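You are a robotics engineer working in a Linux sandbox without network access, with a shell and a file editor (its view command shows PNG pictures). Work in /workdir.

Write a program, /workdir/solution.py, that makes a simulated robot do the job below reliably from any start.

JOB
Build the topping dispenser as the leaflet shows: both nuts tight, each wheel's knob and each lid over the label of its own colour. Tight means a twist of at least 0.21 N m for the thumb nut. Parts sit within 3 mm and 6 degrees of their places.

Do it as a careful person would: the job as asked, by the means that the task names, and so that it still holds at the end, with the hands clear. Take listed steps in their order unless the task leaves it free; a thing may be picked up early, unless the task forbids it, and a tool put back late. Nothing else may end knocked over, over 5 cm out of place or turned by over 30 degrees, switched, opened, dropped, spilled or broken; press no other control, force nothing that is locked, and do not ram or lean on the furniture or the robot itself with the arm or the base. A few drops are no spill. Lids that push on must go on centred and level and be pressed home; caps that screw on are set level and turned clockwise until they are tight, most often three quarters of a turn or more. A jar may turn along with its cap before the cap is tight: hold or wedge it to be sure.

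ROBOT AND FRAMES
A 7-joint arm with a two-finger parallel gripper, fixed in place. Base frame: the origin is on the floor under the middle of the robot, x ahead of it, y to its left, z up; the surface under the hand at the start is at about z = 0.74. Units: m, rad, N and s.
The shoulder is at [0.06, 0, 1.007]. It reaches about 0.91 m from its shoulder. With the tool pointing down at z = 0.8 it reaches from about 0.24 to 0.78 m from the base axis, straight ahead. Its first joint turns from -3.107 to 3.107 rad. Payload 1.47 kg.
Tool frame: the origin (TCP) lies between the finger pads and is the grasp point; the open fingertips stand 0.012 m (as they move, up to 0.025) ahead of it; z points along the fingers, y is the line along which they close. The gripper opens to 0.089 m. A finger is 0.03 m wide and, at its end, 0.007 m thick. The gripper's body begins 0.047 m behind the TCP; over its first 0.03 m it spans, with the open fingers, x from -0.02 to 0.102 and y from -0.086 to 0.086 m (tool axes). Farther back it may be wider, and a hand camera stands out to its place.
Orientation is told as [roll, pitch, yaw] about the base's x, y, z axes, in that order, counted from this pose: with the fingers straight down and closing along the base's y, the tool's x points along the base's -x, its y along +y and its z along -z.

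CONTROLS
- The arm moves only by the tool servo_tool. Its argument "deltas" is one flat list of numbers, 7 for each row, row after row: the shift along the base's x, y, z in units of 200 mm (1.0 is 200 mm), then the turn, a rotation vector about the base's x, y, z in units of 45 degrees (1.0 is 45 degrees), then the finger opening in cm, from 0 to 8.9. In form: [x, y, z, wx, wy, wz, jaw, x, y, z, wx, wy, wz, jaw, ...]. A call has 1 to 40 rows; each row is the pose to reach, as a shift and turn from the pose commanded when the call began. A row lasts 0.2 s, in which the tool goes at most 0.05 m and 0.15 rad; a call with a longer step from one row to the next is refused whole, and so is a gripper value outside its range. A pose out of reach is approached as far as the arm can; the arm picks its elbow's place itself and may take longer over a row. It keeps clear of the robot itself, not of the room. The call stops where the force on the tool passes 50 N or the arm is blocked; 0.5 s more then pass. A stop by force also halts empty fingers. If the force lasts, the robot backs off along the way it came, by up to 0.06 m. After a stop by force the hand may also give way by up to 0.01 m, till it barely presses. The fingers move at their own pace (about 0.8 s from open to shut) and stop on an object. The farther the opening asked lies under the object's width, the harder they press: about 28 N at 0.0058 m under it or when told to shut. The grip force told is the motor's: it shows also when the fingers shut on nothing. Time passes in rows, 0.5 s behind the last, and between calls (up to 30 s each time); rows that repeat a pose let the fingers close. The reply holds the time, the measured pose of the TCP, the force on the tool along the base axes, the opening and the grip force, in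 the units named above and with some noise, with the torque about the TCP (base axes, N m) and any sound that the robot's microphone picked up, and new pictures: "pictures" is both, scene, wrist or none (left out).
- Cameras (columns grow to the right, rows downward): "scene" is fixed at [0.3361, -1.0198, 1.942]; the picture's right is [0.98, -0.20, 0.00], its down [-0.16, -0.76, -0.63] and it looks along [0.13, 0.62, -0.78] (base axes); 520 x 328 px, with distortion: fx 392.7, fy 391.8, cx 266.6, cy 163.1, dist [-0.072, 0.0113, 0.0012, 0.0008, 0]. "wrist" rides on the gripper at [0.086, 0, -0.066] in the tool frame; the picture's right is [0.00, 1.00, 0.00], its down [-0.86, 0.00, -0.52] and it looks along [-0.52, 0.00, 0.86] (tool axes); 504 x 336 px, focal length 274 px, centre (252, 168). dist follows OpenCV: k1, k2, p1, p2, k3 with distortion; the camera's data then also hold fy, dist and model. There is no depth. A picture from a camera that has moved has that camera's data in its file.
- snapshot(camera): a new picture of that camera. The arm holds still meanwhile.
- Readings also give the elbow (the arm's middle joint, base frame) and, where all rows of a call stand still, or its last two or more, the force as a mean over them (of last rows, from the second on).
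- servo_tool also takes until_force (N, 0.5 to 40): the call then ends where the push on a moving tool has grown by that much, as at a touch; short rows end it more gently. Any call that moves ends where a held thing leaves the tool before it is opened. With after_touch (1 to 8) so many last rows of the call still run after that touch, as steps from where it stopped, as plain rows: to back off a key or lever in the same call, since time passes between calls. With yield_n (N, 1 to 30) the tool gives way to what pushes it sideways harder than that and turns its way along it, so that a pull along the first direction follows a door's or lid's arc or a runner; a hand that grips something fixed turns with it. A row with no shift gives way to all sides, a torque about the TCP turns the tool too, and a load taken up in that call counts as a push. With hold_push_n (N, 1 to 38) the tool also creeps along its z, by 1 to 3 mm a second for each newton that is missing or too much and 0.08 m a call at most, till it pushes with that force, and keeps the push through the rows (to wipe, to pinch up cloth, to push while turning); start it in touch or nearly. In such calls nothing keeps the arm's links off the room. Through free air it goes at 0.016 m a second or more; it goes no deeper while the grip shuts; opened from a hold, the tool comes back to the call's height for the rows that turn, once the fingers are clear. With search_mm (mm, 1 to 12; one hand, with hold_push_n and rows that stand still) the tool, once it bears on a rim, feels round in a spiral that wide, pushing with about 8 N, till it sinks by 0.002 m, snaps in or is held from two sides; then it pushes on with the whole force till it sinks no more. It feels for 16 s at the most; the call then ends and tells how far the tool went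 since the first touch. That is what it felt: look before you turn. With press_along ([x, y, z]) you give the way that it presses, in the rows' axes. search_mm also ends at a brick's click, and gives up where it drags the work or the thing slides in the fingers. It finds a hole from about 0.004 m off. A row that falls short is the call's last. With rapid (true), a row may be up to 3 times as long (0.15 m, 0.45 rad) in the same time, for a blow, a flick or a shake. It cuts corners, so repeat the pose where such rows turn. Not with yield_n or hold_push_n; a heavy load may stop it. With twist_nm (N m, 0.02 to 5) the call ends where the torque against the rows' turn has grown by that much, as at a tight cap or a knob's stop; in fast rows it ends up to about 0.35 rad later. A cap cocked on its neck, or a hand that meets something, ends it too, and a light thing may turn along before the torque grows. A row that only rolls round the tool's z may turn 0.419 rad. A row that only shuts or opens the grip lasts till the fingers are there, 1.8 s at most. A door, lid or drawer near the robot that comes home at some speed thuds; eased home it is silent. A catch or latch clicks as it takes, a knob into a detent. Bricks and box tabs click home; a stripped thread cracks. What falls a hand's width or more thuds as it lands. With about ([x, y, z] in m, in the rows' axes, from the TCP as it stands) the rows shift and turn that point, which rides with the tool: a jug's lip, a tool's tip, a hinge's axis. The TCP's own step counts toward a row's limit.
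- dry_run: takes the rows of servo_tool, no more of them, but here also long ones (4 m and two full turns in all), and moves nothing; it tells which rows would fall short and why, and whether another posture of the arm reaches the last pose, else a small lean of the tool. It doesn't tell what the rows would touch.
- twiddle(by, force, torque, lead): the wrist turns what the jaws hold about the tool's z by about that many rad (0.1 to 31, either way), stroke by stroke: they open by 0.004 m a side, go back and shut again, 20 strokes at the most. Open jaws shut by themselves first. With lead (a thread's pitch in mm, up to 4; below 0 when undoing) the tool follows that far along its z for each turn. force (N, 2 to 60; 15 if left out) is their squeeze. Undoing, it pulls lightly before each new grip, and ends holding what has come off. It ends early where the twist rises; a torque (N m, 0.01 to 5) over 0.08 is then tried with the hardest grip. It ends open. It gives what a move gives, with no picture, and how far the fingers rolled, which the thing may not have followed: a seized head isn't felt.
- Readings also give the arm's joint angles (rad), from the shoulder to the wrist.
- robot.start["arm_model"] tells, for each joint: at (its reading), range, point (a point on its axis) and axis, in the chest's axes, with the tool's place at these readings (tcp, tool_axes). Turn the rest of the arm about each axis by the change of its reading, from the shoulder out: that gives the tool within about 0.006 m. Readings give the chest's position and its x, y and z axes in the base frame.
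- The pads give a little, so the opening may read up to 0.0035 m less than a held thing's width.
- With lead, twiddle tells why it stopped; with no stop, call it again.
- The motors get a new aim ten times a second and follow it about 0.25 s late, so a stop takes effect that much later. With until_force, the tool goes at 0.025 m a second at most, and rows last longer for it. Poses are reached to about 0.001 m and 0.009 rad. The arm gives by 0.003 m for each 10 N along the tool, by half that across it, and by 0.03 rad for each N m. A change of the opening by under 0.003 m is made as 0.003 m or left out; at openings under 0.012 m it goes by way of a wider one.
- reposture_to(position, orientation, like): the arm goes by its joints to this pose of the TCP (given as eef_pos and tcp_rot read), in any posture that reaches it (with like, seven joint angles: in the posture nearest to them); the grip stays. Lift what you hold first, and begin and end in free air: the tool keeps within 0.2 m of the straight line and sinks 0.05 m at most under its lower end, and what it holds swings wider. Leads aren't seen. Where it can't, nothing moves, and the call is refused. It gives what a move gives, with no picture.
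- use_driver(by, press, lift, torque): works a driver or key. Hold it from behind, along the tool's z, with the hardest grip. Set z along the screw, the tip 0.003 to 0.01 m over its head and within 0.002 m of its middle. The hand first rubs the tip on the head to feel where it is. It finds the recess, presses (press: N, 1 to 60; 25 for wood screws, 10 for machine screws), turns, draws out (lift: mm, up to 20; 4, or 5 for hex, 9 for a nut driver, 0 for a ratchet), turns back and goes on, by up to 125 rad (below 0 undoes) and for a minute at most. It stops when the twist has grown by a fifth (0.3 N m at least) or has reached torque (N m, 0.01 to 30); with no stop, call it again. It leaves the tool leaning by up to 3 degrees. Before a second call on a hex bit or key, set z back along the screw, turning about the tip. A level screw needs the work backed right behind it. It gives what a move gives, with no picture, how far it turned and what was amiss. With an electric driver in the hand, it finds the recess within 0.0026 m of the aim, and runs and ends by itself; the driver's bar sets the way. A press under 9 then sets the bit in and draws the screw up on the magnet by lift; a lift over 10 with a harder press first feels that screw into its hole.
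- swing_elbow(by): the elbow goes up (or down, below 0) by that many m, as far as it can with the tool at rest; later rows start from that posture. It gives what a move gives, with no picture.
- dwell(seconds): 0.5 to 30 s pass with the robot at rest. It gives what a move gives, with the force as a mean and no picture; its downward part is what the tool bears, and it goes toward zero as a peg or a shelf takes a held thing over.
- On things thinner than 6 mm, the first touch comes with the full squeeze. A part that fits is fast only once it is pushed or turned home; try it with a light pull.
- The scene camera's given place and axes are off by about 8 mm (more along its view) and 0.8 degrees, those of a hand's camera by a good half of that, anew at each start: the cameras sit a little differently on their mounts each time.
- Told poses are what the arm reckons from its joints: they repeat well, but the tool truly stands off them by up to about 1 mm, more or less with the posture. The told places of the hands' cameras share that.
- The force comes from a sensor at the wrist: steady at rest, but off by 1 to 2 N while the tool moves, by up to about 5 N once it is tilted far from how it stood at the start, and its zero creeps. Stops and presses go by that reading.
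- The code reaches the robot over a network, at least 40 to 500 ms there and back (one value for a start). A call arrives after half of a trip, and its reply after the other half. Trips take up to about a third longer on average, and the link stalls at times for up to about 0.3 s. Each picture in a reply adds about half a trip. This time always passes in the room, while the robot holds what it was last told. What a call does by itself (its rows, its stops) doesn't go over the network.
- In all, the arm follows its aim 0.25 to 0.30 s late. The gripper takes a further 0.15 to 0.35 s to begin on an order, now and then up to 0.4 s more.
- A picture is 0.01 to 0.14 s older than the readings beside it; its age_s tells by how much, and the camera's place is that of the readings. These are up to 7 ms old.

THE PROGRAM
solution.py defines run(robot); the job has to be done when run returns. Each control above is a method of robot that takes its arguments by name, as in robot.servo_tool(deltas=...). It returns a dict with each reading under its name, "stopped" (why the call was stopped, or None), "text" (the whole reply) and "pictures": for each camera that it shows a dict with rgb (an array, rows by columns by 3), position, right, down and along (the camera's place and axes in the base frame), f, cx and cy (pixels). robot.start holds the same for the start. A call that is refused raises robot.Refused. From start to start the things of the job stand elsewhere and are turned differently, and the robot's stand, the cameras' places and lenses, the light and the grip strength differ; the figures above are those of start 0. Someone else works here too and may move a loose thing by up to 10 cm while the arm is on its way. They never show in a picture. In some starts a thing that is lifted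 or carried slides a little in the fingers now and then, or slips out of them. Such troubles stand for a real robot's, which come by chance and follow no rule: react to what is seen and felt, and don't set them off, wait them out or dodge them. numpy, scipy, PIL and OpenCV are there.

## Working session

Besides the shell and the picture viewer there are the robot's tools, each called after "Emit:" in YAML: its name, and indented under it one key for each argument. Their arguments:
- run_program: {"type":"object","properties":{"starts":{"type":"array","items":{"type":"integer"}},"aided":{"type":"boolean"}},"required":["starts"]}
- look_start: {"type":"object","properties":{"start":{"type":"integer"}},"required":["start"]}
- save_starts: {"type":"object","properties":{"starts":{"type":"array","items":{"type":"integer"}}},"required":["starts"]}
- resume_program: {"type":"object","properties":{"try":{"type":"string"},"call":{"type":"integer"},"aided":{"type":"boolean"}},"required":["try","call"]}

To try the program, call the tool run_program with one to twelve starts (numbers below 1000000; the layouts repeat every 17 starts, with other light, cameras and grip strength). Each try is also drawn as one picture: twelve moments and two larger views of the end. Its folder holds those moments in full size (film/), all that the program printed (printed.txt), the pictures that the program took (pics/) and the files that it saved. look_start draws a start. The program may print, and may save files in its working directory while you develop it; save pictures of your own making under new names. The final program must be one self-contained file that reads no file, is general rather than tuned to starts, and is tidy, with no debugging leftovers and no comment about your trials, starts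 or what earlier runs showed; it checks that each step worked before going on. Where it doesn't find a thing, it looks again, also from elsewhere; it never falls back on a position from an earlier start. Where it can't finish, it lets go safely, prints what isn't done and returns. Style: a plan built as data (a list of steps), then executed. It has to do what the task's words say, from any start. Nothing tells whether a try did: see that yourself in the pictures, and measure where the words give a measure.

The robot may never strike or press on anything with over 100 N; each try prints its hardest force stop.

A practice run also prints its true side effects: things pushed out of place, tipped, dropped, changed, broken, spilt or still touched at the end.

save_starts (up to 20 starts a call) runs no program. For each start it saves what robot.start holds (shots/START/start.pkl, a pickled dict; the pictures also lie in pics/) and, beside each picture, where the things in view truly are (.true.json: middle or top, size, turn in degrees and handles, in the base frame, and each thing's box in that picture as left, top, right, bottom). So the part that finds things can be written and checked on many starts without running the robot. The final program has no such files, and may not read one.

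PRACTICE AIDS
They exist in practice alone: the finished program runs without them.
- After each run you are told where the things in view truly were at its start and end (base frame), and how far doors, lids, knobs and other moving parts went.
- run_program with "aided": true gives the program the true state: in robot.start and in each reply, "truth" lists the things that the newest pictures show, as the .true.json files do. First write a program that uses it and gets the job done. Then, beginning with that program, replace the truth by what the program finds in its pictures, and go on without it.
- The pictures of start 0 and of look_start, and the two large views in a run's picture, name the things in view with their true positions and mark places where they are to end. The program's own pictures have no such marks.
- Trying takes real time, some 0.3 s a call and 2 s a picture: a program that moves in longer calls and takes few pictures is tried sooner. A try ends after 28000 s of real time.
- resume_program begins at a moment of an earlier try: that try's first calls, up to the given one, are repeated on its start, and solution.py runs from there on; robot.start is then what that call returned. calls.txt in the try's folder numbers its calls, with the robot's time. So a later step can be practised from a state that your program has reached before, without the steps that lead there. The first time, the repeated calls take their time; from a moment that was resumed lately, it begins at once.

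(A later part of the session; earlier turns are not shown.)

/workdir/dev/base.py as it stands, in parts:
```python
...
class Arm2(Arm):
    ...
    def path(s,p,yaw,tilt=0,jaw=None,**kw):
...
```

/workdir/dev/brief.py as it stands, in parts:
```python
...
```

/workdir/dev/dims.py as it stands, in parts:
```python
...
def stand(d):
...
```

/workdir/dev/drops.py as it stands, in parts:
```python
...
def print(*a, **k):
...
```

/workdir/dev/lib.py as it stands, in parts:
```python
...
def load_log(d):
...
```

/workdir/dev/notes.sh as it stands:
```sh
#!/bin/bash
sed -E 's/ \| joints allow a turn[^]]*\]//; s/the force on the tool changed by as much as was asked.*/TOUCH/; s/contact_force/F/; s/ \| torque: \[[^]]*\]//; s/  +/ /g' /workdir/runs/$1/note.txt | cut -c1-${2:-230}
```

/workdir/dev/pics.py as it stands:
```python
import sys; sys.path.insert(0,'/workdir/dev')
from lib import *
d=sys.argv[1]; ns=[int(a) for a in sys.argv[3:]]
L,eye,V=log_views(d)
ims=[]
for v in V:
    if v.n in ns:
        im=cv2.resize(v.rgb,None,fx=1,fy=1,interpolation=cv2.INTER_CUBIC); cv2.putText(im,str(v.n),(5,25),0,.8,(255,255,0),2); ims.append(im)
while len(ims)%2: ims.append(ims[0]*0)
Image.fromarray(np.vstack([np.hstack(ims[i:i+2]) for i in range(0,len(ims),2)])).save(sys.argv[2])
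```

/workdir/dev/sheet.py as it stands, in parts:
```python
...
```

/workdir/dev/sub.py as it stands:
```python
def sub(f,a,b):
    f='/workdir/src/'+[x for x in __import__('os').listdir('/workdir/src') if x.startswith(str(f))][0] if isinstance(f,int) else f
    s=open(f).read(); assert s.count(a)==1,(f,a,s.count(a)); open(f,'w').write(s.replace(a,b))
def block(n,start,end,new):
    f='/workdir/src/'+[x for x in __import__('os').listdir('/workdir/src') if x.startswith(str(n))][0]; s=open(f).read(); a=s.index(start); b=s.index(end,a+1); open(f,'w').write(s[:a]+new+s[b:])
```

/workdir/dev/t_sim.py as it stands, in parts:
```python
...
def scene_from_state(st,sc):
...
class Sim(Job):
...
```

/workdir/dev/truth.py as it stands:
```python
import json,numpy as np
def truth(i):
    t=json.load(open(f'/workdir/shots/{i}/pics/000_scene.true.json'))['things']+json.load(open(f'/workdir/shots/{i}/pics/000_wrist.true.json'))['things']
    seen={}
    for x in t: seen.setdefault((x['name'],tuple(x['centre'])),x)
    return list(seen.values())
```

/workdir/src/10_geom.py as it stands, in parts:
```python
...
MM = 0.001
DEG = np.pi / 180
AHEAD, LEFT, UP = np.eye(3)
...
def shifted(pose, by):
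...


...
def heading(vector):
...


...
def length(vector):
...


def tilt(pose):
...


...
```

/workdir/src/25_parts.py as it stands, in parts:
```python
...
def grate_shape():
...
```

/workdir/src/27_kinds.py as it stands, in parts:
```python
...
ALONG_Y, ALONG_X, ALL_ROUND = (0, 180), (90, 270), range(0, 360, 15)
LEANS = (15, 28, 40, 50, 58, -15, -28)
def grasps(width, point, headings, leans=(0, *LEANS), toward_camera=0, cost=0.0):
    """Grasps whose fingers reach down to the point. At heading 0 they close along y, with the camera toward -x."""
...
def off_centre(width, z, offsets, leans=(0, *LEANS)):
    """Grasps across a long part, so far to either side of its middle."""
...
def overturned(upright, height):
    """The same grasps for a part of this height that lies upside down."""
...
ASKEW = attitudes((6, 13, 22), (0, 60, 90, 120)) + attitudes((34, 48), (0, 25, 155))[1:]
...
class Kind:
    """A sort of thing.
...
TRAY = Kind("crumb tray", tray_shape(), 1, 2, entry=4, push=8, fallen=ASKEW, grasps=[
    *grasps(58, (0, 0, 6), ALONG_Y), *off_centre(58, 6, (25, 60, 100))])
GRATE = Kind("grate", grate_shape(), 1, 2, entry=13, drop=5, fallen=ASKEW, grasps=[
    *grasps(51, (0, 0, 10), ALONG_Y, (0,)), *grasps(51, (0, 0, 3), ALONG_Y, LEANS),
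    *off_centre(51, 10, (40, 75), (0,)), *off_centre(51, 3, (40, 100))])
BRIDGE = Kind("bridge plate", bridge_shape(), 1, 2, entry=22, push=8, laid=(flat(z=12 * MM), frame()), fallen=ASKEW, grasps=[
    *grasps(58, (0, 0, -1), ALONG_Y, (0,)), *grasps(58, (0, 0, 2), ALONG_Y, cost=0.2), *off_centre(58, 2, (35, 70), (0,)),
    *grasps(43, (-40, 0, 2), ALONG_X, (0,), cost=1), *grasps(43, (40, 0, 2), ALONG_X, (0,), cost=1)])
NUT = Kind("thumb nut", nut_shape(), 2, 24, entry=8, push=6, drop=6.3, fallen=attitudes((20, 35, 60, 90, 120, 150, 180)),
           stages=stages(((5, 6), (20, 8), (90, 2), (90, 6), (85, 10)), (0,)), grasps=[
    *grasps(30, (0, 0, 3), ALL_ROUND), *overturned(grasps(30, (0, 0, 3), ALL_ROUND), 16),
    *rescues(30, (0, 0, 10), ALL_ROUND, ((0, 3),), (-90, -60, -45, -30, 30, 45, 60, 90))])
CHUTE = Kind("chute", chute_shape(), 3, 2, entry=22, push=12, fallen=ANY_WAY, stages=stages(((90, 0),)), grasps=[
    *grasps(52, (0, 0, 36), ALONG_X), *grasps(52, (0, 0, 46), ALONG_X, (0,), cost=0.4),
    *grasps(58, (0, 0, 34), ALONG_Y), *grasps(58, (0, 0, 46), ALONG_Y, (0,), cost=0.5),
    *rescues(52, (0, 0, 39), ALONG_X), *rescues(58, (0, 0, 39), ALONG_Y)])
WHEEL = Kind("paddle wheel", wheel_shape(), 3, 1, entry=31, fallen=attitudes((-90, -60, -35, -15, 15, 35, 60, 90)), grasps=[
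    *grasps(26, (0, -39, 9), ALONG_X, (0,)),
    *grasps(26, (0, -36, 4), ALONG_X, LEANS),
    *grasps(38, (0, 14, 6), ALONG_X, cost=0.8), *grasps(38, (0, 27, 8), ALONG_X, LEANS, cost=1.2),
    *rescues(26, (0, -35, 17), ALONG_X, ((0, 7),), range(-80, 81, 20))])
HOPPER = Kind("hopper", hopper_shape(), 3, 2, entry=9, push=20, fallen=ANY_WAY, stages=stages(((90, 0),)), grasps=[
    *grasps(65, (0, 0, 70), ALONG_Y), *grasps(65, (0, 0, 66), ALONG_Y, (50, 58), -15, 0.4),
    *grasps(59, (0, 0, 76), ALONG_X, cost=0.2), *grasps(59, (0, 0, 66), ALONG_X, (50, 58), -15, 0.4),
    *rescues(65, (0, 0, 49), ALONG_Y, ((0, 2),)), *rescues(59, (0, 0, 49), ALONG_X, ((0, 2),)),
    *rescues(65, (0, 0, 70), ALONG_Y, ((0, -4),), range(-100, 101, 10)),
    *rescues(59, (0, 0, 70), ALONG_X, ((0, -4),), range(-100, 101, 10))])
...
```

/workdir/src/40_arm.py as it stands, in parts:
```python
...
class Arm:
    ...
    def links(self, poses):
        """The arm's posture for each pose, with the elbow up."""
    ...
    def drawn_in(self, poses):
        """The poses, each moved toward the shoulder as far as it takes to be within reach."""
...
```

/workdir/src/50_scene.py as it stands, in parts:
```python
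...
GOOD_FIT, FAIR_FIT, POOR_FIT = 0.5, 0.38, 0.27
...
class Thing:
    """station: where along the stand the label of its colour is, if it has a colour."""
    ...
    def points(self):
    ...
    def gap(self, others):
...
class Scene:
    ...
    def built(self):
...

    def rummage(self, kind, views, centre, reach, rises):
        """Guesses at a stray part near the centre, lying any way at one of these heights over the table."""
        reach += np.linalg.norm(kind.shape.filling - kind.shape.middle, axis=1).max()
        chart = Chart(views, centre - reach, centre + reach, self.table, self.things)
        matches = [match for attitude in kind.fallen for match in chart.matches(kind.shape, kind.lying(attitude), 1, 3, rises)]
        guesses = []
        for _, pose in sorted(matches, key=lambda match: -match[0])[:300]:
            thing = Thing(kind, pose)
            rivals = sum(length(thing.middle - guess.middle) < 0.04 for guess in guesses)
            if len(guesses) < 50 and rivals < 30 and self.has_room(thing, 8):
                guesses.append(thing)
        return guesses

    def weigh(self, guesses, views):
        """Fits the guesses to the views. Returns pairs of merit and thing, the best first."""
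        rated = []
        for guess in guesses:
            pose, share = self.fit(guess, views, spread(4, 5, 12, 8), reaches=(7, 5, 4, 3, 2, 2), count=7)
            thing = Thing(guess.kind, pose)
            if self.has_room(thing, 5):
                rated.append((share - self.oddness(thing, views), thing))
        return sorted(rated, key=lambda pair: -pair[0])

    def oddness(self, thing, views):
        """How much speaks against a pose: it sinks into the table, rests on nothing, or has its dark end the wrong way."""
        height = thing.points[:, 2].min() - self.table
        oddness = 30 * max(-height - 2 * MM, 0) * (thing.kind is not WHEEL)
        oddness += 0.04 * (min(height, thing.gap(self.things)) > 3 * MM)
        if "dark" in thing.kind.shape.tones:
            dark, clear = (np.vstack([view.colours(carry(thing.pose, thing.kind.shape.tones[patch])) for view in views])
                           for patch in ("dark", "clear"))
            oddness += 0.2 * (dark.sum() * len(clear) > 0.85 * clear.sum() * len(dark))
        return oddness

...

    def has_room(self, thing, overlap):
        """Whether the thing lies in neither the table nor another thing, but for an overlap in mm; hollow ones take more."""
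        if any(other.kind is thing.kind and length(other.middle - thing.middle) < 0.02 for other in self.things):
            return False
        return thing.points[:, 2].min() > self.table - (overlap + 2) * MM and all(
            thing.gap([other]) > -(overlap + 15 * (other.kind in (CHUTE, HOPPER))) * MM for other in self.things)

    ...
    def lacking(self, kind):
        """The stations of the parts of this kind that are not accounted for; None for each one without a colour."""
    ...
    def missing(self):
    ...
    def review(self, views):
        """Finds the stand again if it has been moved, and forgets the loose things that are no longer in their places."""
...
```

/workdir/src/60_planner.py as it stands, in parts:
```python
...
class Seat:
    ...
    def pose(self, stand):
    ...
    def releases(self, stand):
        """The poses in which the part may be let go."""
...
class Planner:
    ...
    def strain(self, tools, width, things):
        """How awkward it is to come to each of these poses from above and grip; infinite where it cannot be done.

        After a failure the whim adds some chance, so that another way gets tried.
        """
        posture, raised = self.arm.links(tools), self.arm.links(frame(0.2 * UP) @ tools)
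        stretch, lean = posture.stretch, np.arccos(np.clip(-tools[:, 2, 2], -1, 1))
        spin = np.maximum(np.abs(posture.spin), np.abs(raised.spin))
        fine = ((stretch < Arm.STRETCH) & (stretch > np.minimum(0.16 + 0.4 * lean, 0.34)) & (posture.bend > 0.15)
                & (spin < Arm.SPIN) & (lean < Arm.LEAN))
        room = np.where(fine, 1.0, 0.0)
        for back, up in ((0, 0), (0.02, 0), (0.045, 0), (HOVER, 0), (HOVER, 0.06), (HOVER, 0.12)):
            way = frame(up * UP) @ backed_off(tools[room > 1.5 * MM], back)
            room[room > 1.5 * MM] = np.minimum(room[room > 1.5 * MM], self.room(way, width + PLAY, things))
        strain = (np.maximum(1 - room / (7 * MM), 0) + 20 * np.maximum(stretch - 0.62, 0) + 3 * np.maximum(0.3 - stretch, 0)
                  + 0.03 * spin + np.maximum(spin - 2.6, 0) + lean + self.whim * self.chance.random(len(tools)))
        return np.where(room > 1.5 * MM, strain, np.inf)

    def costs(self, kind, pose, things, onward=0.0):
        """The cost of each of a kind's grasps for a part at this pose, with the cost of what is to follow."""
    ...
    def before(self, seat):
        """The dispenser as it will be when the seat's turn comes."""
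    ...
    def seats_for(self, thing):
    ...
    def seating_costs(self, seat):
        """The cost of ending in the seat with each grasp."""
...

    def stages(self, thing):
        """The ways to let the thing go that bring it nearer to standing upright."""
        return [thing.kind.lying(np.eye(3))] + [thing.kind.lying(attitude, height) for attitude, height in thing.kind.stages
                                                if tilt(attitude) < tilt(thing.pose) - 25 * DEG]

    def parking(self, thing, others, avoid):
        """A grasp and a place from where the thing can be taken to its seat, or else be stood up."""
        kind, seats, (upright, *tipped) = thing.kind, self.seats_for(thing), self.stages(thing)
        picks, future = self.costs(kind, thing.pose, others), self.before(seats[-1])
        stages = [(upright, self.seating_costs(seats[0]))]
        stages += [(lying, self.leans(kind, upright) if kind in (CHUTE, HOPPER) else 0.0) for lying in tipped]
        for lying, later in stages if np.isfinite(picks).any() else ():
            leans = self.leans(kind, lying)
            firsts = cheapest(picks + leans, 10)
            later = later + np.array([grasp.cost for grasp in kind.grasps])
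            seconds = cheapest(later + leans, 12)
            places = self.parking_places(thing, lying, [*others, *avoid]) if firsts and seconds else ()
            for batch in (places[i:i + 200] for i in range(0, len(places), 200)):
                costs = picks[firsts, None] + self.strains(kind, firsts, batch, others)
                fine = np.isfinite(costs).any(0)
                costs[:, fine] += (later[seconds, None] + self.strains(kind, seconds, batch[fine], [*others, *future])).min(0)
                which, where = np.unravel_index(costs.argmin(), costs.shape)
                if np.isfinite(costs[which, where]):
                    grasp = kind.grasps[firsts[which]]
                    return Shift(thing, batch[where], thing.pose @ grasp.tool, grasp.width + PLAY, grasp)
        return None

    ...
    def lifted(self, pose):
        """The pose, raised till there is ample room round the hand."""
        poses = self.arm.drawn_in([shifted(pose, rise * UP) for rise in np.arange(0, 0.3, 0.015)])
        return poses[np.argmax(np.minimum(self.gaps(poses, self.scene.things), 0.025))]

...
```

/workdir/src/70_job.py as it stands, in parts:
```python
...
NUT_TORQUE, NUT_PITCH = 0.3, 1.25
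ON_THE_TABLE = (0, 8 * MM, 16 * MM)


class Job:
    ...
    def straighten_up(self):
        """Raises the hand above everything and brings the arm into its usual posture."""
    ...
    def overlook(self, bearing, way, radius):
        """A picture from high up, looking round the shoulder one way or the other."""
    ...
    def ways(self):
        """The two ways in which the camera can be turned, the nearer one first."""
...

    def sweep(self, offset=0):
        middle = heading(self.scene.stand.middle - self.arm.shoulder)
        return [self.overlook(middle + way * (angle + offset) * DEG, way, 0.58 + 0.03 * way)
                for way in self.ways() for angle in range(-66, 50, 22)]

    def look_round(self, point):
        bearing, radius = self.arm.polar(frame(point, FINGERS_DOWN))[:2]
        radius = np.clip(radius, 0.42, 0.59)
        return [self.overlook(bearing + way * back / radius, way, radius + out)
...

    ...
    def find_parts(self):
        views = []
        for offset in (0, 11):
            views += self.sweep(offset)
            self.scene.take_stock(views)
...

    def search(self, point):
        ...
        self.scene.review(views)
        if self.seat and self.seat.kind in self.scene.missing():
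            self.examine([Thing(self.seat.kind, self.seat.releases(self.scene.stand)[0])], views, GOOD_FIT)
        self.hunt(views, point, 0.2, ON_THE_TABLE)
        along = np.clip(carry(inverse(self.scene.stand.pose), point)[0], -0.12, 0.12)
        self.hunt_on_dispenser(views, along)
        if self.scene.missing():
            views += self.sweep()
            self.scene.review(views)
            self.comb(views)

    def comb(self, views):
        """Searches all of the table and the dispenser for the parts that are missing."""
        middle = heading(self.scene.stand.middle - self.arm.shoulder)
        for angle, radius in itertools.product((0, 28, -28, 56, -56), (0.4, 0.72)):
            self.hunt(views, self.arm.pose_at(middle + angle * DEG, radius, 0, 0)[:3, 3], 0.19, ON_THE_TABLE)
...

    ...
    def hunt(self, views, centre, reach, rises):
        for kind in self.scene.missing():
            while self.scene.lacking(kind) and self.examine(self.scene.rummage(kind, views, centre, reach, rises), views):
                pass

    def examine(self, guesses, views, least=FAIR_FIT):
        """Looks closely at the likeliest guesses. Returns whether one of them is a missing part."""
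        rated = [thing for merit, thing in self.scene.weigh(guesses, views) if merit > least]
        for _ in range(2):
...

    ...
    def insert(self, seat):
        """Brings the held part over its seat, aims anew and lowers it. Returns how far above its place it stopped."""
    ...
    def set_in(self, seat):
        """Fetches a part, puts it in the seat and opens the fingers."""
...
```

Emit:
run_program:
  starts: [7,9,12,14,15]

```text
start 7: the program ran to its end; ended at 1052 s after 391 calls; force stops 0; side effects: none; picture: runs/013_start7/film.png
truly, at the start (base frame, m): dispenser stand middle [0.574, 0.067, 0.801], turned -98.0 degrees; crumb tray middle [0.569, -0.305, 0.748], turned -90.0 degrees; tray grate middle [0.762, -0.288, 0.749], turned -11.0 degrees; bridge plate middle [0.425, 0.077, 0.756], turned -92.0 degrees; chute middle [0.498, 0.455, 0.77], turned 75.0 degrees; purple paddle wheel middle [0.434, -0.289, 0.757], turned -95.0 degrees; hopper middle [0.701, 0.404, 0.789], turned -174.0 degrees; purple hopper lid middle [0.761, 0.276, 0.752], turned 141.0 degrees; chute middle [0.448, 0.383, 0.77], turned -100.0 degrees; orange paddle wheel middle [0.451, -0.437, 0.757], turned 148.0 degrees; hopper middle [0.583, 0.417, 0.789], turned 97.0 degrees; orange hopper lid middle [0.812, 0.384, 0.752], turned -90.0 degrees; chute middle [0.464, 0.285, 0.77], turned -91.0 degrees; green paddle wheel middle [0.479, -0.19, 0.757], turned 164.0 degrees; hopper middle [0.553, 0.299, 0.789], turned -87.0 degrees; green hopper lid middle [0.757, 0.107, 0.752], turned -16.0 degrees
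truly, at the end (base frame, m): dispenser stand middle [0.574, 0.067, 0.801], turned -98.0 degrees; crumb tray middle [0.581, 0.066, 0.762], turned -98.0 degrees; tray grate middle [0.581, 0.066, 0.767], turned 82.0 degrees; bridge plate middle [0.581, 0.065, 0.844], turned -98.0 degrees; chute middle [0.498, 0.455, 0.77], turned 75.0 degrees; purple paddle wheel middle [0.434, -0.289, 0.757], turned -95.0 degrees; hopper middle [0.701, 0.404, 0.789], turned -174.0 degrees; purple hopper lid middle [0.761, 0.276, 0.752], turned 141.0 degrees; chute middle [0.448, 0.383, 0.77], turned -100.0 degrees; orange paddle wheel middle [0.451, -0.437, 0.757], turned 148.0 degrees; hopper middle [0.583, 0.417, 0.789], turned 97.0 degrees; orange hopper lid middle [0.812, 0.384, 0.752], turned -90.0 degrees; chute middle [0.464, 0.285, 0.77], turned -91.0 degrees; green paddle wheel middle [0.479, -0.19, 0.757], turned 164.0 degrees; hopper middle [0.553, 0.299, 0.789], turned -87.0 degrees; green hopper lid middle [0.614, -0.215, 0.752], turned -62.0 degrees
Not done: mount the thumb nut at 148 mm along the stand; mount the chu

start 9: the program ran to its end; ended at 2762 s after 961 calls; force stops 0; side effects: none; picture: runs/013_start9/film.png
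truly, at the start (base frame, m): dispenser stand middle [0.571, 0.134, 0.801], turned -79.0 degrees; crumb tray middle [0.572, -0.19, 0.748], turned -90.0 degrees; tray grate middle [0.729, -0.185, 0.749], turned 135.0 degrees; bridge plate middle [0.386, 0.224, 0.756], turned -78.0 degrees; chute middle [0.365, 0.46, 0.77], turned 24.0 degrees; purple paddle wheel middle [0.429, -0.22, 0.757], turned -80.0 degrees; hopper middle [0.661, 0.609, 0.789], turned 97.0 degrees; purple hopper lid middle [0.701, 0.436, 0.752], turned -113.0 degrees; chute middle [0.469, 0.365, 0.77], turned -154.0 degrees; orange paddle wheel middle [0.475, -0.345, 0.757], turned 152.0 degrees; hopper middle [0.469, 0.47, 0.789], turned 10.0 degrees; orange hopper lid middle [0.495, 0.561, 0.752], turned -95.0 degrees; chute middle [0.39, 0.562, 0.77], turned -35.0 degrees; green paddle wheel middle [0.441, -0.056, 0.757], turned 2.0 degrees; hopper middle [0.564, 0.407, 0.789], turned -16.0 degrees; green hopper lid middle [0.706, 0.338, 0.752], turned -162.0 degrees
truly, at the end (base frame, m): dispenser stand middle [0.571, 0.134, 0.801], turned -79.0 degrees; crumb tray middle [0.579, 0.135, 0.762], turned -79.0 degrees; tray grate middle [0.579, 0.135, 0.767], turned 101.0 degrees; bridge plate middle [0.579, 0.135, 0.844], turned -79.0 degrees; chute middle [0.579, 0.135, 0.856], turned -79.0 degrees; purple paddle wheel middle [0.429, -0.22, 0.757], turned -80.0 degrees; hopper middle [0.661, 0.609, 0.789], turned 97.0 degrees; purple hopper lid middle [0.701, 0.436, 0.752], turned -113.0 degrees; chute middle [0.757, 0.033, 0.769], turned 95.0 degrees; orange paddle wheel middle [0.475, -0.345, 0.757], turned 152.0 degrees; hopper middle [0.469, 0.47, 0.789], turned 10.0 degrees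; orange hopper lid middle [0.495, 0.561, 0.752], turned -95.0 degrees; chute middle [0.564, 0.214, 0.856], turned -79.0 degrees; green paddle wheel middle [0.441, -0.056, 0.757], turned 2.0 degrees; hopper middle [0.471, 0.05, 0.789], turned -138.0 degrees; green hopper lid middle [0.706, 0.337, 0.752], turned -162.0 degrees
Not done: mount the chute at 80 mm along the stand; mount the paddle w

start 12: the program ran to its end; ended at 2830 s after 925 calls; force stops 0; side effects: none; picture: runs/013_start12/film.png
truly, at the start (base frame, m): dispenser stand middle [0.388, 0.289, 0.801], turned -80.0 degrees; crumb tray middle [0.454, -0.025, 0.748], turned -90.0 degrees; tray grate middle [0.648, 0.036, 0.749], turned 97.0 degrees; bridge plate middle [0.256, 0.323, 0.756], turned -78.0 degrees; chute middle [0.237, 0.604, 0.77], turned 2.0 degrees; purple paddle wheel middle [0.343, -0.042, 0.757], turned -84.0 degrees; hopper middle [0.405, 0.736, 0.789], turned 105.0 degrees; purple hopper lid middle [0.329, 0.507, 0.752], turned -78.0 degrees; chute middle [0.172, 0.525, 0.77], turned -90.0 degrees; orange paddle wheel middle [0.355, -0.19, 0.757], turned 158.0 degrees; hopper middle [0.449, 0.648, 0.789], turned -79.0 degrees; orange hopper lid middle [0.192, 0.692, 0.752], turned -107.0 degrees; chute middle [0.579, 0.397, 0.77], turned -54.0 degrees; green paddle wheel middle [0.293, 0.025, 0.757], turned -108.0 degrees; hopper middle [0.452, 0.552, 0.789], turned -73.0 degrees; green hopper lid middle [0.334, 0.627, 0.752], turned -91.0 degrees
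truly, at the end (base frame, m): dispenser stand middle [0.388, 0.288, 0.801], turned -81.0 degrees; crumb tray middle [0.396, 0.289, 0.762], turned 99.0 degrees; tray grate middle [0.396, 0.289, 0.767], turned -81.0 degrees; bridge plate middle [0.396, 0.289, 0.844], turned -81.0 degrees; chute middle [0.383, 0.369, 0.856], turned -80.0 degrees; purple paddle wheel middle [0.373, 0.367, 0.872], turned -80.0 degrees; hopper middle [0.22, 0.179, 0.769], turned -33.0 degrees; purple hopper lid middle [0.344, 0.512, 0.752], turned -76.0 degrees; chute middle [0.409, 0.211, 0.856], turned -81.0 degrees; orange paddle wheel middle [0.387, 0.289, 0.872], turned -80.0 degrees; hopper middle [0.397, 0.29, 0.927], turned -80.0 degrees; orange hopper lid middle [0.192, 0.692, 0.752], turned -107.0 degrees; chute middle [0.396, 0.29, 0.856], turned -80.0 degrees; green paddle wheel middle [0.402, 0.21, 0.872], turned -81.0 degrees; hopper middle [0.383, 0.369, 0.927], turned -80.0 degrees; green hopper lid middle [0.334, 0.627, 0.752], turned -91.0 degrees
Not done: mount the hopper at 80 mm along the stand; mount the lid at

start 14: the program ran to its end; ended at 1945 s after 698 calls; force stops 0; side effects: none; picture: runs/013_start14/film.png
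truly, at the start (base frame, m): dispenser stand middle [0.579, -0.049, 0.801], turned -101.0 degrees; crumb tray middle [0.516, -0.386, 0.748], turned -106.0 degrees; tray grate middle [0.695, -0.426, 0.749], turned -11.0 degrees; bridge plate middle [0.456, -0.022, 0.756], turned -100.0 degrees; chute middle [0.524, 0.41, 0.77], turned 144.0 degrees; purple paddle wheel middle [0.415, -0.34, 0.757], turned 86.0 degrees; hopper middle [0.868, 0.314, 0.789], turned -82.0 degrees; purple hopper lid middle [0.732, -0.047, 0.752], turned 2.0 degrees; chute middle [0.659, 0.204, 0.77], turned -145.0 degrees; orange paddle wheel middle [0.373, -0.447, 0.757], turned -126.0 degrees; hopper middle [0.729, 0.293, 0.789], turned 132.0 degrees; orange hopper lid middle [0.63, 0.342, 0.752], turned -4.0 degrees; chute middle [0.558, 0.242, 0.77], turned -87.0 degrees; green paddle wheel middle [0.43, -0.27, 0.757], turned -97.0 degrees; hopper middle [0.748, 0.111, 0.789], turned 174.0 degrees; green hopper lid middle [0.834, 0.196, 0.752], turned 103.0 degrees
truly, at the end (base frame, m): dispenser stand middle [0.578, -0.049, 0.801], turned -101.0 degrees; crumb tray middle [0.586, -0.051, 0.762], turned -101.0 degrees; tray grate middle [0.585, -0.052, 0.767], turned 79.0 degrees; bridge plate middle [0.586, -0.051, 0.844], turned -101.0 degrees; chute middle [0.602, 0.027, 0.856], turned 79.0 degrees; purple paddle wheel middle [0.594, 0.028, 0.872], turned 79.0 degrees; hopper middle [0.571, -0.13, 0.927], turned -101.0 degrees; purple hopper lid middle [0.603, 0.026, 0.981], turned 79.0 degrees; chute middle [0.571, -0.13, 0.856], turned -101.0 degrees; orange paddle wheel middle [0.578, -0.05, 0.872], turned -101.0 degrees; hopper middle [0.586, -0.052, 0.927], turned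 79.0 degrees; orange hopper lid middle [0.587, -0.052, 0.981], turned -101.0 degrees; chute middle [0.587, -0.052, 0.856], turned -101.0 degrees; green paddle wheel middle [0.562, -0.128, 0.872], turned -101.0 degrees; hopper middle [0.602, 0.027, 0.927], turned -101.0 degrees; green hopper lid middle [0.571, -0.13, 0.981], turned 79.0 degrees
The dispenser is built.

start 15: the program ran to its end; ended at 1775 s after 591 calls; force stops 0; side effects: none; picture: runs/013_start15/film.png
truly, at the start (base frame, m): dispenser stand middle [0.476, 0.024, 0.801], turned -100.0 degrees; crumb tray middle [0.382, -0.278, 0.748], turned -103.0 degrees; tray grate middle [0.474, -0.321, 0.749], turned -92.0 degrees; bridge plate middle [0.348, 0.078, 0.756], turned -102.0 degrees; chute middle [0.439, 0.509, 0.77], turned 48.0 degrees; purple paddle wheel middle [0.303, -0.199, 0.757], turned -25.0 degrees; hopper middle [0.711, 0.413, 0.789], turned 14.0 degrees; purple hopper lid middle [0.625, 0.314, 0.752], turned -38.0 degrees; chute middle [0.582, 0.226, 0.77], turned 3.0 degrees; orange paddle wheel middle [0.311, -0.462, 0.757], turned -58.0 degrees; hopper middle [0.714, 0.208, 0.789], turned -159.0 degrees; orange hopper lid middle [0.601, 0.446, 0.752], turned 172.0 degrees; chute middle [0.36, 0.306, 0.77], turned 49.0 degrees; green paddle wheel middle [0.258, -0.324, 0.757], turned 84.0 degrees; hopper middle [0.66, 0.014, 0.789], turned -22.0 degrees; green hopper lid middle [0.476, 0.336, 0.752], turned -163.0 degrees
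truly, at the end (base frame, m): dispenser stand middle [0.476, 0.024, 0.801], turned -100.0 degrees; crumb tray middle [0.483, 0.022, 0.762], turned -100.0 degrees; tray grate middle [0.484, 0.022, 0.767], turned -100.0 degrees; bridge plate middle [0.485, 0.022, 0.844], turned -100.0 degrees; chute middle [0.485, 0.022, 0.856], turned 80.0 degrees; purple paddle wheel middle [0.49, 0.103, 0.872], turned -101.0 degrees; hopper middle [0.471, -0.056, 0.927], turned 79.0 degrees; purple hopper lid middle [0.499, 0.102, 0.981], turned -102.0 degrees; chute middle [0.471, -0.056, 0.856], turned -100.0 degrees; orange paddle wheel middle [0.476, 0.023, 0.872], turned -100.0 degrees; hopper middle [0.499, 0.101, 0.927], turned -102.0 degrees; orange hopper lid middle [0.486, 0.022, 0.981], turned 80.0 degrees; green paddle wheel middle [0.462, -0.055, 0.872], turned -100.0 degrees; hopper middle [0.485, 0.022, 0.927], turned 80.0 degrees; green hopper lid middle [0.472, -0.057, 0.981], turned 79.0 degrees; thumb nut middle [0.458, -0.123, 0.856], turned -85.0 degrees
The dispenser is built.
```

```bash
cd /workdir && python dev/brief.py 013_start{7,9,12,14,15}
```

```text
== 013_start7 <grate 0> 73 PARK lid; <nut -148> 101 !nut was not between fingers; 130 found nut [792 67 748] t0; <nut 148> 150 PARK nut; 156 !part slipped out of fingers; 185 found nut [768 -41 748] t179; <nut 148> 185 PUSH nut t1>1; 217 found nut [ 676 -172 748] t179; 217 PUSH nut; 249 found nut [ 625 -147 748] t179; 249 PARK nut t1>90; 254 DROP nut 9/19 h0.071; 285 found nut [ 712 -374 748] t0; <nut 148> 285 PARK nut; 300 DROP nut 8/13 h0.116; 331 found nut [ 555 -191 748] t0; <nut 148> 337 DROP nut 5/9 h0.152; 368 found nut [498 -44 757] t2; <nut 148> 368 !there is no way to take nut; <nut 148> 388 !there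 is no way to take nut
== 013_start9 <grate 0> 108 DROP grate 12/20 h0.092; 139 found grate [499 23 748] t0; <grate 0> 139 PARK grate; <nut -148> 187 DROP nut 10/19 h0.092; 218 found nut [620 318 746] t179; <nut -148> 223 DROP nut 15/17 h0.174; 254 found nut [571 340 747] t0; <nut -148> 254 PUSH nut t1>1; 287 found nut [665 262 746] t179; 287 PARK hopper; 292 DROP hopper 21/26 h0.154; 323 found hopper [470 50 788] t0; <nut -148> 323 PARK nut; <nut 148> 353 PUSH nut t1>1; 385 found nut [651 357 746] t179; 385 PUSH nut t1>1; 418 found nut [633 292 746] t179; 418 PUSH nut; 450 found nut [672 193 746] t178; 450 PUSH nut t2>2; 482 found nut [691 251 746] t180; 482 PARK nut t0>90; 519 found nut [ 624 -127 753] t90; 519 PARK nut t89>0; 524 DROP nut 11/17 h0.071; 555 found nut [ 593 -216 746] t179; <nut 148> 555 PARK nut t1>90; 591 found nut [ 609 -148 753] t90; 591 PARK nut t89>0; <chute 0> 642 DROP chute 4/21 h0.102; 673 found chute [392 288 768] t90; <chute 80> 687 PARK chute t89>0; 692 DROP chute 22/24 h0.099; 723 found chute [590 -73 764] t90; <chute 80> 723 PUSH chute t89>89; 756 found chute [614 -84 763] t90; 756 PUSH chute t89>89; 788 found chute [701 -45 764] t90; 788 PUSH chute t89>89; 820 found chute [693 17 763] t90; 820 PUSH chute t89>89; 852 found chute [701 80 763] t90; 852 PARK chute t89>0; 869 DROP chute 7/12 h0.194; 900 found chute [756 33 766] t90; <chute 80> 900 !there is no way to take chute; <chute 80> 920 !there is no way to take chute; <chute 80> 939 !there is no way to take chute; <chute 80> 958 !there is no way to take chute
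== 013_start12 63 stock missing ['wheel'] leaflet; 88 stock missing ['wheel'] leaflet; 93 !a move ended early: arm fell short; 121 stock missing ['wheel'] leaflet; 146 stock missing ['wheel'] leaflet; 154 found wheel 80 [293 25 757] t0; <tray 0> 164 DROP tray 0/19 h0.073; 195 found tray [260 303 750] t2; <tray 0> 204 DROP tray 2/6 h0.071; 227 gone bridge; 235 found bridge [301 296 757] t3; 243 found tray [469 2 748] t0; <nut -148> 297 !nut was not between fingers; 326 found nut [498 377 748] t0; <nut 148> 351 DROP nut 2/19 h0.073; 382 found nut [496 346 748] t0; <chute -80> 407 DROP chute 5/10 h0.199; 438 found chute [549 416 770] t180; <chute -80> 444 DROP chute 3/15 h0.104; 467 gone lid; 475 found chute [273 474 769] t91; 483 found lid -80 [344 512 753] t0; <chute 0> 498 PARK chute t0>90; 537 found chute [568 230 766] t90; 537 PARK chute t89>0; <chute 80> 565 PUSH chute t88>88; 597 found chute [259 420 769] t59; 597 PARK chute t58>0; 602 DROP chute 1/23 h0.123; 633 found chute [279 460 776] t90; <chute 80> 633 PARK chute t90>0; <wheel 80> 685 PARK wheel; <hopper 0> 724 PARK hopper; <hopper 80> 749 PARK hopper; 764 DROP hopper 6/20 h0.135; 795 found hopper [261 311 774] t88; <hopper 80> 795 PUSH hopper t88>88; 828 found hopper [224 405 773] t87; 828 PARK hopper t87>0; 833 DROP hopper 12/21 h0.222; 864 found hopper [220 179 770] t90; <hopper 80> 864 !there is no way to take hopper; <hopper 80> 884 !there is no way to take hopper; <hopper 80> 903 !there is no way to take hopper; <hopper 80> 922 !there is no way to take hopper
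== 013_start14 <grate 0> 68 !part slipped out of fingers; 97 found grate [ 690 -427 749] t0; <grate 0> 113 PARK lid; <nut 148> 162 DROP nut 15/21 h0.108; 163 !part slipped out of fingers; 192 found nut [ 737 -203 748] t179; <nut 148> 192 PUSH nut t1>1; 225 found nut [ 656 -130 748] t179; 225 PARK nut t1>90; 262 found nut [ 701 -152 755] t89; 262 PARK nut t89>0; <wheel -80> 345 DROP wheel 5/23 h0.099; 376 found wheel -80 [ 433 -346 757] t0; <wheel -80> 383 DROP wheel 8/23 h0.114; 406 gone wheel; 414 found wheel -80 [ 404 -266 771] t39; 422 found wheel 80 [ 442 -254 757] t0; <wheel -80> 422 PARK wheel t38>0; 428 !part slipped out of fingers; 449 gone wheel; 457 found wheel -80 [ 378 -244 764] t12; 465 found wheel 80 [ 443 -243 757] t0; <wheel -80> 465 PARK wheel t11>0; <hopper 0> 533 PARK hopper; <hopper 80> 558 PARK hopper; 563 DROP hopper 5/15 h0.143; 594 found hopper [732 273 789] t0; <hopper 80> 594 PARK hopper; <lid 80> 650 PARK lid; 695 INSPECTED t 1937
== 013_start15 <tray 0> 67 DROP tray 10/19 h0.146; 68 !part slipped out of fingers; 97 found tray [ 382 -278 749] t0; <grate 0> 122 DROP grate 10/18 h0.151; 153 found grate [555 -73 750] t0; <grate 0> 153 PARK grate; 160 DROP grate 10/14 h0.074; 191 found grate [ 499 -304 750] t0; <grate 0> 200 !part slipped out of fingers; 229 found grate [555 -24 756] t17; <hopper 80> 417 PARK hopper; <lid 0> 464 DROP lid 13/22 h0.213; 494 found lid 0 [485 22 980] t1; <lid 0> 499 !lid was not between fingers; 528 found lid 0 [600 122 753] t0; <lid 0> 528 PARK lid; <lid 80> 588 INSPECTED t 1767
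```

```bash
cd /workdir && dev/notes.sh 013_start14 210 | grep -E "^\[(60|6[5-8]|42[5-8])\]" | grep -v "TROUBLE\|RECOVER"; dev/notes.sh 013_start15 210 | grep -E "^\[(19[6-9]|200)\]"| grep -v "TROUBLE\|RECOVER";  dev/notes.sh 013_start7 210 | grep -E "^\[15[0-6]\]"| grep -v "TROUBLE\|RECOVER"|tail -4; for d in runs/013_*; do echo $d $(grep -c " grip " $d/note.txt) $(grep " grip " $d/note.txt | tr -d '[]' | awk '{n=NF; if ($(n-6)^2+$(n-4)^2>6 || $(n-2)^2>6) print "|",$0}'); done; python dev/pics.py 013_start15 v/a.png 195 225 234 238
```

```text
[65] fit grate [-0.4 -0.1 0. ] [-0. -0. -0.1] 0.84 | in stand (347.4,186.9,0.0) yaw -89.6 tilt 0.0
[66] feel short -0.6 [-0.2 -0.6 0.6] [-0. 0.1 0. ] F: [0.0, 0.2, 0.1] | opening: 0.0605
[425] feel short 0.6 [ 0.4 -0.2 -0.6] [ 0. -0.1 0.2] F: [-0.2, -0.2, 0.1] | opening: 0.0472
[427] picked 0.038 [-0.836, 0.634, 0.161, 1.599, -0.045, 1.475, 1.379]
[196] fit grate [-0. -0.1 0. ] [-0. -0. -0.] 0.71 | in stand (318.7,80.2,0.0) yaw 20.2 tilt 0.0
[197] feel short -0.5 [0.5 0.1 0.5] [-0.1 0.3 -0.3] F: [0.9, -0.2, 0.1] | opening: 0.0596
[199] picked 0.0508 [-0.599, 0.407, -0.009, 1.962, 0.012, 0.778, -2.368]
[200] !! servo_tool 549.1 [0.4926, 0.0119, 0.9134] F: [1.1, 0.2, -0.3] | opening: 0.0405 | heard: thud | stopped in row 15: the held thing left the tool; the commanded pose is now the measured one
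[150] pick thumb nut (791.7,67.4,739.6) yaw 56.8 tilt 0.0 cost 0.0 w 0.03 polar [ 0.091 0.732 0.77 -0.115 0.03 -0.26 ]
[152] fit thumb nut [-0.5 -0.2 0. ] [-0. -0. -0.] 0.87 | in stand (-29.9,216.1,0.0) yaw 154.5 tilt 0.0
[153] feel short 0.3 [ 0. -0.1 -0.3] [-0.2 0. -0.2] F: [0.2, 0.6, -0.7] | opening: 0.0393
[155] picked 0.03 [0.042, 0.878, 0.063, 1.265, -0.03, 0.74, -0.113]
runs/013_start12 19
runs/013_start14 24 | 130 grip bridge plate 0.8 0. 3.5 0. 0.4 -0.1 0.8 | 472 grip paddle wheel 0.6 -0. 0.7 -0.3 3.5 -0. 0.58 | 602 grip hopper -3.4 0.4 5.5 0.3 1.8 0.1 0.69
runs/013_start15 19 | 409 grip hopper -1.5 -0.1 2.1 -0.1 0.4 -0.2 0.61
runs/013_start7 6
runs/013_start9 13 | 630 grip chute -0.3 -0.3 6.6 -0. 0.5 0.1 0.72 | 860 grip chute -1.3 -0.4 -1.2 -0.2 4.1 0. 0.8
```

View /workdir/v/a.png

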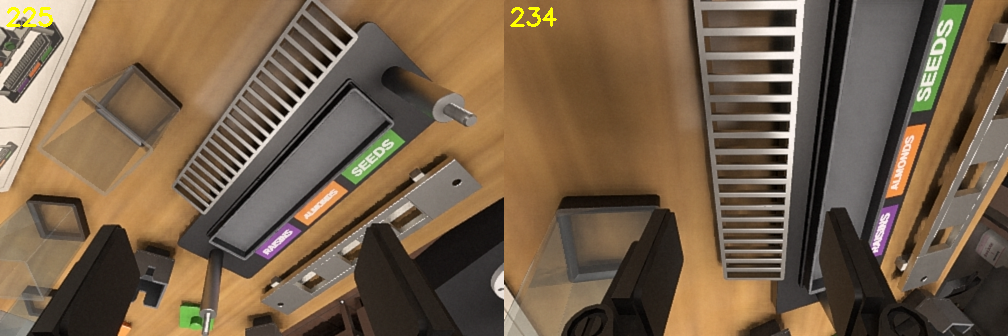

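```bash
cd /workdir && for d in runs/012_* runs/013_*; do grep -B1 FOUND $d/note.txt | grep weigh | sed -E 's/\[([0-9]+)\] +weigh (crumb |thumb |paddle )?([a-z]+)( plate)? [0-9]+ ([0-9.]+).*/\3 \5/' ; done | sort | awk '{a[$1]=a[$1]" "$2} END{for(k in a) print k,a[k]}'; dev/notes.sh 013_start12 200 | grep -E "^\[(93|187|195)\]"; dev/notes.sh 013_start15 200 | grep -E "^\[(486|494|520)\] weigh"; python - <<'E'
import sys; sys.path.insert(0,'/workdir/dev')
from lib import *
L=load_log('013_start12'); print([l for l in L if l['n']==93 and 'reply' in l][0]['reply']['text'][:900])
E
```

```text
wheel  0.68 0.71 0.71 0.72 0.72 0.72 0.73
nut  0.68 0.72 0.72 0.72 0.72 0.72 0.72 0.74 0.74 0.74 0.74 0.75 0.75 0.76 0.76 0.77 0.78 0.78 0.78 0.78 0.79 0.79 0.80 0.84 0.85
hopper  0.49 0.52 0.54 0.63 0.67
chute  0.69 0.70 0.71 0.71 0.72 0.72 0.73 0.74 0.75 0.76 0.76 0.76 0.77 0.78
lid  0.54 0.69 0.74
bridge  0.71 0.76 0.84
grate  0.79 0.80 0.81 0.82 0.83 0.83 0.84 0.84 0.87
tray  0.66 0.75 0.76
[93] !! servo_tool 242.5 [0.2715, 0.0184, 0.8855] F: [0.5, -0.4, -0.1] | opening: 0.0888 | out of reach, approached as far as the arm can: row 8 (row 8: the arm would meet the robot's body; short by 0
[93] TROUBLE a move ended early: the arm fell short
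[93] RECOVER None (271.5,18.4,885.5) yaw -20.1 tilt 8.5 0.0888
[187] review gone [] new [] missing ['crumb tray']
[187] weigh crumb tray 1 
[187] weigh crumb tray 50 0.69 [265. 281. 752.] t0 | 0.69 [468. 2. 747.] t1
[195] weigh crumb tray 53 0.66 [260. 303. 750.] t2 | 0.60 [260. 303. 751.] t1
[195] FOUND crumb tray None 0.00 [260. 303. 750.] t2
[195] MOUNT crumb tray 0 t 523.3
[195] pick crumb tray (260.1,302.8,742.0) yaw 102.5 tilt 1.7 cost 0.0 w 0.058 polar [ 0.985 0.363 0.769 -0.804 0.027 0.01 ]
[195] straighten [-0.258, -0.574, 1.11, 2.299, 0.41, 1.292, 2.271]
[486] weigh lid 1 0.55 [485. 22. 981.] t2
[494] weigh lid 51 0.54 [485. 22. 980.] t1 | 0.34 [493. 43. 979.] t8
[520] weigh lid 1 0.47 [485. 23. 980.] t2
[520] weigh lid 50 0.68 [600. 122. 755.] t1 | 0.68 [600. 122. 755.] t1
time_s: 242.5
eef_pos: [0.2715, 0.0184, 0.8855]
tcp_rot: [-0.114, 0.096, 2.791]
contact_force: [0.5, -0.4, -0.1]
torque: [0.05, 0.05, 0.01]
opening: 0.0888
gripper_force: 0.1
joint angles: [-1.079, -1.752, 0.892, 2.972, 1.077, 1.838, -0.555]
elbow: [-0.043, 0.2791, 0.9861]
out of reach, approached as far as the arm can: row 8 (row 8: the arm would meet the robot's body; short by 0.004 m and 0.105 rad)
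joints allow a turn about the tool's z of: [2.443, 0.0]
chest position: [-0.0, -0.0001, 1.0071]
chest axes: [[1.0, 0.0, 0.0], [0.0, 1.0, 0.0], [0.0, 0.0, 1.0]]
```

```bash
cd /workdir && python - <<'E'
import sys,re; sys.path.insert(0,'dev')
from sub import sub,block
block(50,"    def has_room","    def hue",'''    def overlap(self, thing):
        """How deep the thing would lie in the table or in another thing; hollow things take in others, but not their like."""
        def depth(inner, outer):
            hollow = outer.kind in (NUT, CHUTE, WHEEL, HOPPER) or outer.kind is TRAY and outer.mounted
            twins = outer.kind is inner.kind and length(outer.middle - inner.middle) < 0.02
            return 1.0 if twins else -inner.gap([outer]) - 20 * MM * hollow

        return max(self.table - thing.points[:, 2].min(), *(max(depth(thing, other), depth(other, thing)) for other in self.things))

''')
sub(50,"self.has_room(thing, 8)","self.overlap(thing) < 10 * MM")
sub(50,"self.has_room(thing, 5)","self.overlap(thing) < 7 * MM")
sub(50,'''        """How much speaks against a pose: it sinks into the table, rests on nothing, or has its dark end the wrong way."""
        height = thing.points[:, 2].min() - self.table
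        oddness = 30 * max(-height - 2 * MM, 0) * (thing.kind is not WHEEL)
        oddness += 0.04 * (min(height, thing.gap(self.things)) > 3 * MM)
''','''        """How much speaks against a pose: it sinks into something, rests on nothing, or has its dark end the wrong way."""
        oddness = 40 * max(self.overlap(thing) - 2 * MM, 0) * (thing.kind is not WHEEL)
        oddness += 0.04 * (min(thing.points[:, 2].min() - self.table, thing.gap(self.things)) > 3 * MM)
''')
sub(50,'''    def rummage(self, kind, views, centre, reach, rises):''','''    def rummage(self, kind, views, centre, reach, rises):''')
sub(70,'''        if self.seat and self.seat.kind in self.scene.missing():
            self.examine([Thing(self.seat.kind, self.seat.releases(self.scene.stand)[0])], views, GOOD_FIT)
''','')
sub(70,'''            while self.scene.lacking(kind) and self.examine(self.scene.rummage(kind, views, centre, reach, rises), views):
                pass

    def examine(self, guesses, views, least=FAIR_FIT):''','''            seated = [Thing(kind, self.seat.releases(self.scene.stand)[0])] if self.seat and self.seat.kind is kind else []
            for _ in self.scene.lacking(kind):
                if not self.examine(seated + self.scene.rummage(kind, views, centre, reach, rises), views):
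                    break

    def examine(self, guesses, views):''')
sub(70,"if merit > least]","if merit > FAIR_FIT]")
sub(70,'''    def sweep(self, offset=0):
        middle = heading(self.scene.stand.middle - self.arm.shoulder)
        return [self.overlook(middle + way * (angle + offset) * DEG, way, 0.58 + 0.03 * way)
                for way in self.ways() for angle in range(-66, 50, 22)]
''','''    def sweep(self, radius):
        middle = heading(self.scene.stand.middle - self.arm.shoulder)
        return [self.overlook(middle + way * angle * DEG, way, radius + 0.03 * way)
                for way in self.ways() for angle in range(-66, 50, 22)]
''')
sub(70,'''        for offset in (0, 11):
            views += self.sweep(offset)''','''        for radius in SWEEPS:
            views += self.sweep(radius)''')
sub(70,'''        if self.scene.missing():
            views += self.sweep()
            self.scene.review(views)
            self.comb(views)
''','''        for radius in SWEEPS:
            if self.scene.missing():
                views += self.sweep(radius)
                self.scene.review(views)
                self.comb(views)
''')
sub(70,"ON_THE_TABLE = (0, 8 * MM, 16 * MM)\n","ON_THE_TABLE = (0, 8 * MM, 16 * MM)\nSWEEPS = (0.58, 0.42)\n")
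sub(70,"(0, 28, -28, 56, -56), (0.4, 0.72)","(0, 28, -28, 56, -56), (0.36, 0.72)")
sub(70,"radius = np.clip(radius, 0.42, 0.59)","radius = np.clip(radius, 0.38, 0.59)")
sub(60,'''        """The pose, raised till there is ample room round the hand."""
        poses = self.arm.drawn_in([shifted(pose, rise * UP) for rise in np.arange(0, 0.3, 0.015)])
''','''        """The pose, raised till there is ample room round the hand and the wrist is clear of the robot."""
        poses = self.arm.drawn_in([shifted(pose, rise * UP) for rise in np.arange(0, 0.3, 0.015)])
        poses = poses[self.arm.links(poses).stretch > 0.22]
''')
sub(60,"np.minimum(0.16 + 0.4 * lean, 0.34))","np.minimum(0.16 + 0.4 * lean, 0.34) - 0.1 * self.whim)")
# deeper grasps
sub(27,"*grasps(58, (0, 0, 6), ALONG_Y), *off_centre(58, 6, (25, 60, 100))])","*grasps(58, (0, 0, 4.5), ALONG_Y), *grasps(58, (0, 0, 9), ALONG_Y, (0,), cost=1), *off_centre(58, 4.5, (25, 60, 100))])")
block(27,"GRATE = Kind","BRIDGE = Kind",'''GRATE = Kind("grate", grate_shape(), 1, 2, entry=4, push=6, drop=9, fallen=ASKEW, grasps=[
    *grasps(51, (0, 0, 6), ALONG_Y, (0,)), *grasps(51, (0, 0, 3), ALONG_Y, LEANS), *grasps(51, (0, 0, 11), ALONG_Y, (0,), cost=1),
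    *off_centre(51, 6, (40, 75), (0,)), *off_centre(51, 3, (40, 100))])
''')
sub(27,"    *grasps(58, (0, 0, -1), ALONG_Y, (0,)), *grasps(58, (0, 0, 2), ALONG_Y, cost=0.2), *off_centre(58, 2, (35, 70), (0,)),\n",
"    *grasps(58, (0, 0, -6), ALONG_Y, (0,)), *grasps(58, (0, 0, -1), ALONG_Y, (0,), cost=0.4),\n    *grasps(58, (0, 0, 2), ALONG_Y, cost=0.6), *off_centre(58, 2, (35, 70), (0,)),\n")
sub(27,"*grasps(26, (0, -39, 9), ALONG_X, (0,)),","*grasps(26, (0, -39, 3.5), ALONG_X, (0,)), *grasps(26, (0, -39, 9), ALONG_X, (0,), cost=0.8),")
sub(27,"    *grasps(30, (0, 0, 3), ALL_ROUND), *overturned(grasps(30, (0, 0, 3), ALL_ROUND), 16),","    *grasps(30, (0, 0, 3), ALL_ROUND), *grasps(30, (0, 0, 8), ALL_ROUND, (0, 15, 28, 40), cost=1),\n    *overturned(grasps(30, (0, 0, 4), ALL_ROUND), 16),")
block(60,"    def stages(self","    def parking(self",'''    def stages(self, thing):
        """The ways to let the thing go that bring it nearer to standing upright, and last the way that it lies."""
        kind = thing.kind
        stages = [(np.eye(3), 0), *(stage for stage in kind.stages if tilt(stage[0]) < tilt(thing.pose) - 25 * DEG)]
        if tilt(thing.pose) > 50 * DEG:
            stages.append((thing.pose[:3, :3], MM))
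        return list(itertools.starmap(kind.lying, stages))

''')
block(60,"        kind, seats, (upright, *tipped)","            firsts = cheapest",'''        kind, seats = thing.kind, self.seats_for(thing)
        picks, future = self.costs(kind, thing.pose, others), self.before(seats[-1])
        stages = [(lying, self.leans(kind, lying)) for lying in self.stages(thing) if np.isfinite(picks).any()]
        for lying, leans in stages:
            further = [other_leans for other, other_leans in stages if tilt(other) < tilt(lying) - 25 * DEG]
            later = np.min(further, 0) if tilt(lying) > 62 * DEG else 0.0 if tilt(lying) else self.seating_costs(seats[0])
''')
E
cat > dev/t_last.py <<'E'
import sys; sys.path.insert(0,'/workdir/dev')
from t_sim import *
def sim_at(d,n=9999):
    j=Sim(d); sc=j.scene; scene_from_state([l for l in load_log(d) if l['name']=='state' and l['n']<=n][-1],sc); j.all=list(sc.things)
    for s in j.planner.seats:
        for t in sc.built():
            if t.kind is s.kind and length(t.pose[:3,3]-s.pose(sc.stand)[:3,3])<.02: sc.filled[s]=t
    j.straighten_up(); return j,[s for s in j.planner.seats if s not in sc.filled][0]
if __name__=='__main__':
  for a in sys.argv[1:]:
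    d,*n=a.split(':'); j,seat=sim_at(d,*map(int,n)); t0=time.time()
    try: j.set_in(seat); res='ok'
    except Trouble as e: res='FAIL '+str(e)
    print(a,res,f'{time.time()-t0:.0f}s',' | '.join(j.out))
E
python dev/t_last.py 013_start9 013_start12 012_start15:113 013_start9:723 013_start9:353  013_start7:185
```

```text
013_start9 ok 3s SPIN [-2.6] None [] | park chute r0.67>0.54 lean20 tilt 90>90 | park chute r0.54>0.58 lean32 tilt 90>0
013_start12 ok 4s park hopper r0.24>0.51 lean0 tilt 90>90 | park hopper r0.51>0.57 lean32 tilt 90>0
012_start15:113 ok 2s PUSH grate r0.35>0.33 lean0 tilt 20>20 | SPIN [-2.2 -2.5 -3.3 -4. ] None ['pick', 'pick'] | SPIN [1.9 2.5 3.2] grate ['pick']
013_start9:723 ok 4s SPIN [-2.6] None [] | park chute r0.53>0.61 lean10 tilt 90>90 | park chute r0.61>0.58 lean32 tilt 90>0
013_start9:353 ok 6s SPIN [-2.6] None [] | park thumb nut r0.66>0.58 lean1 tilt 179>179 | park thumb nut r0.58>0.56 lean27 tilt 179>90 | park thumb nut r0.56>0.57 lean32 tilt 90>0
013_start7:185 ok 6s park thumb nut r0.71>0.64 lean1 tilt 179>179 | park thumb nut r0.64>0.58 lean58 tilt 179>90 | park thumb nut r0.58>0.63 lean32 tilt 90>0
```

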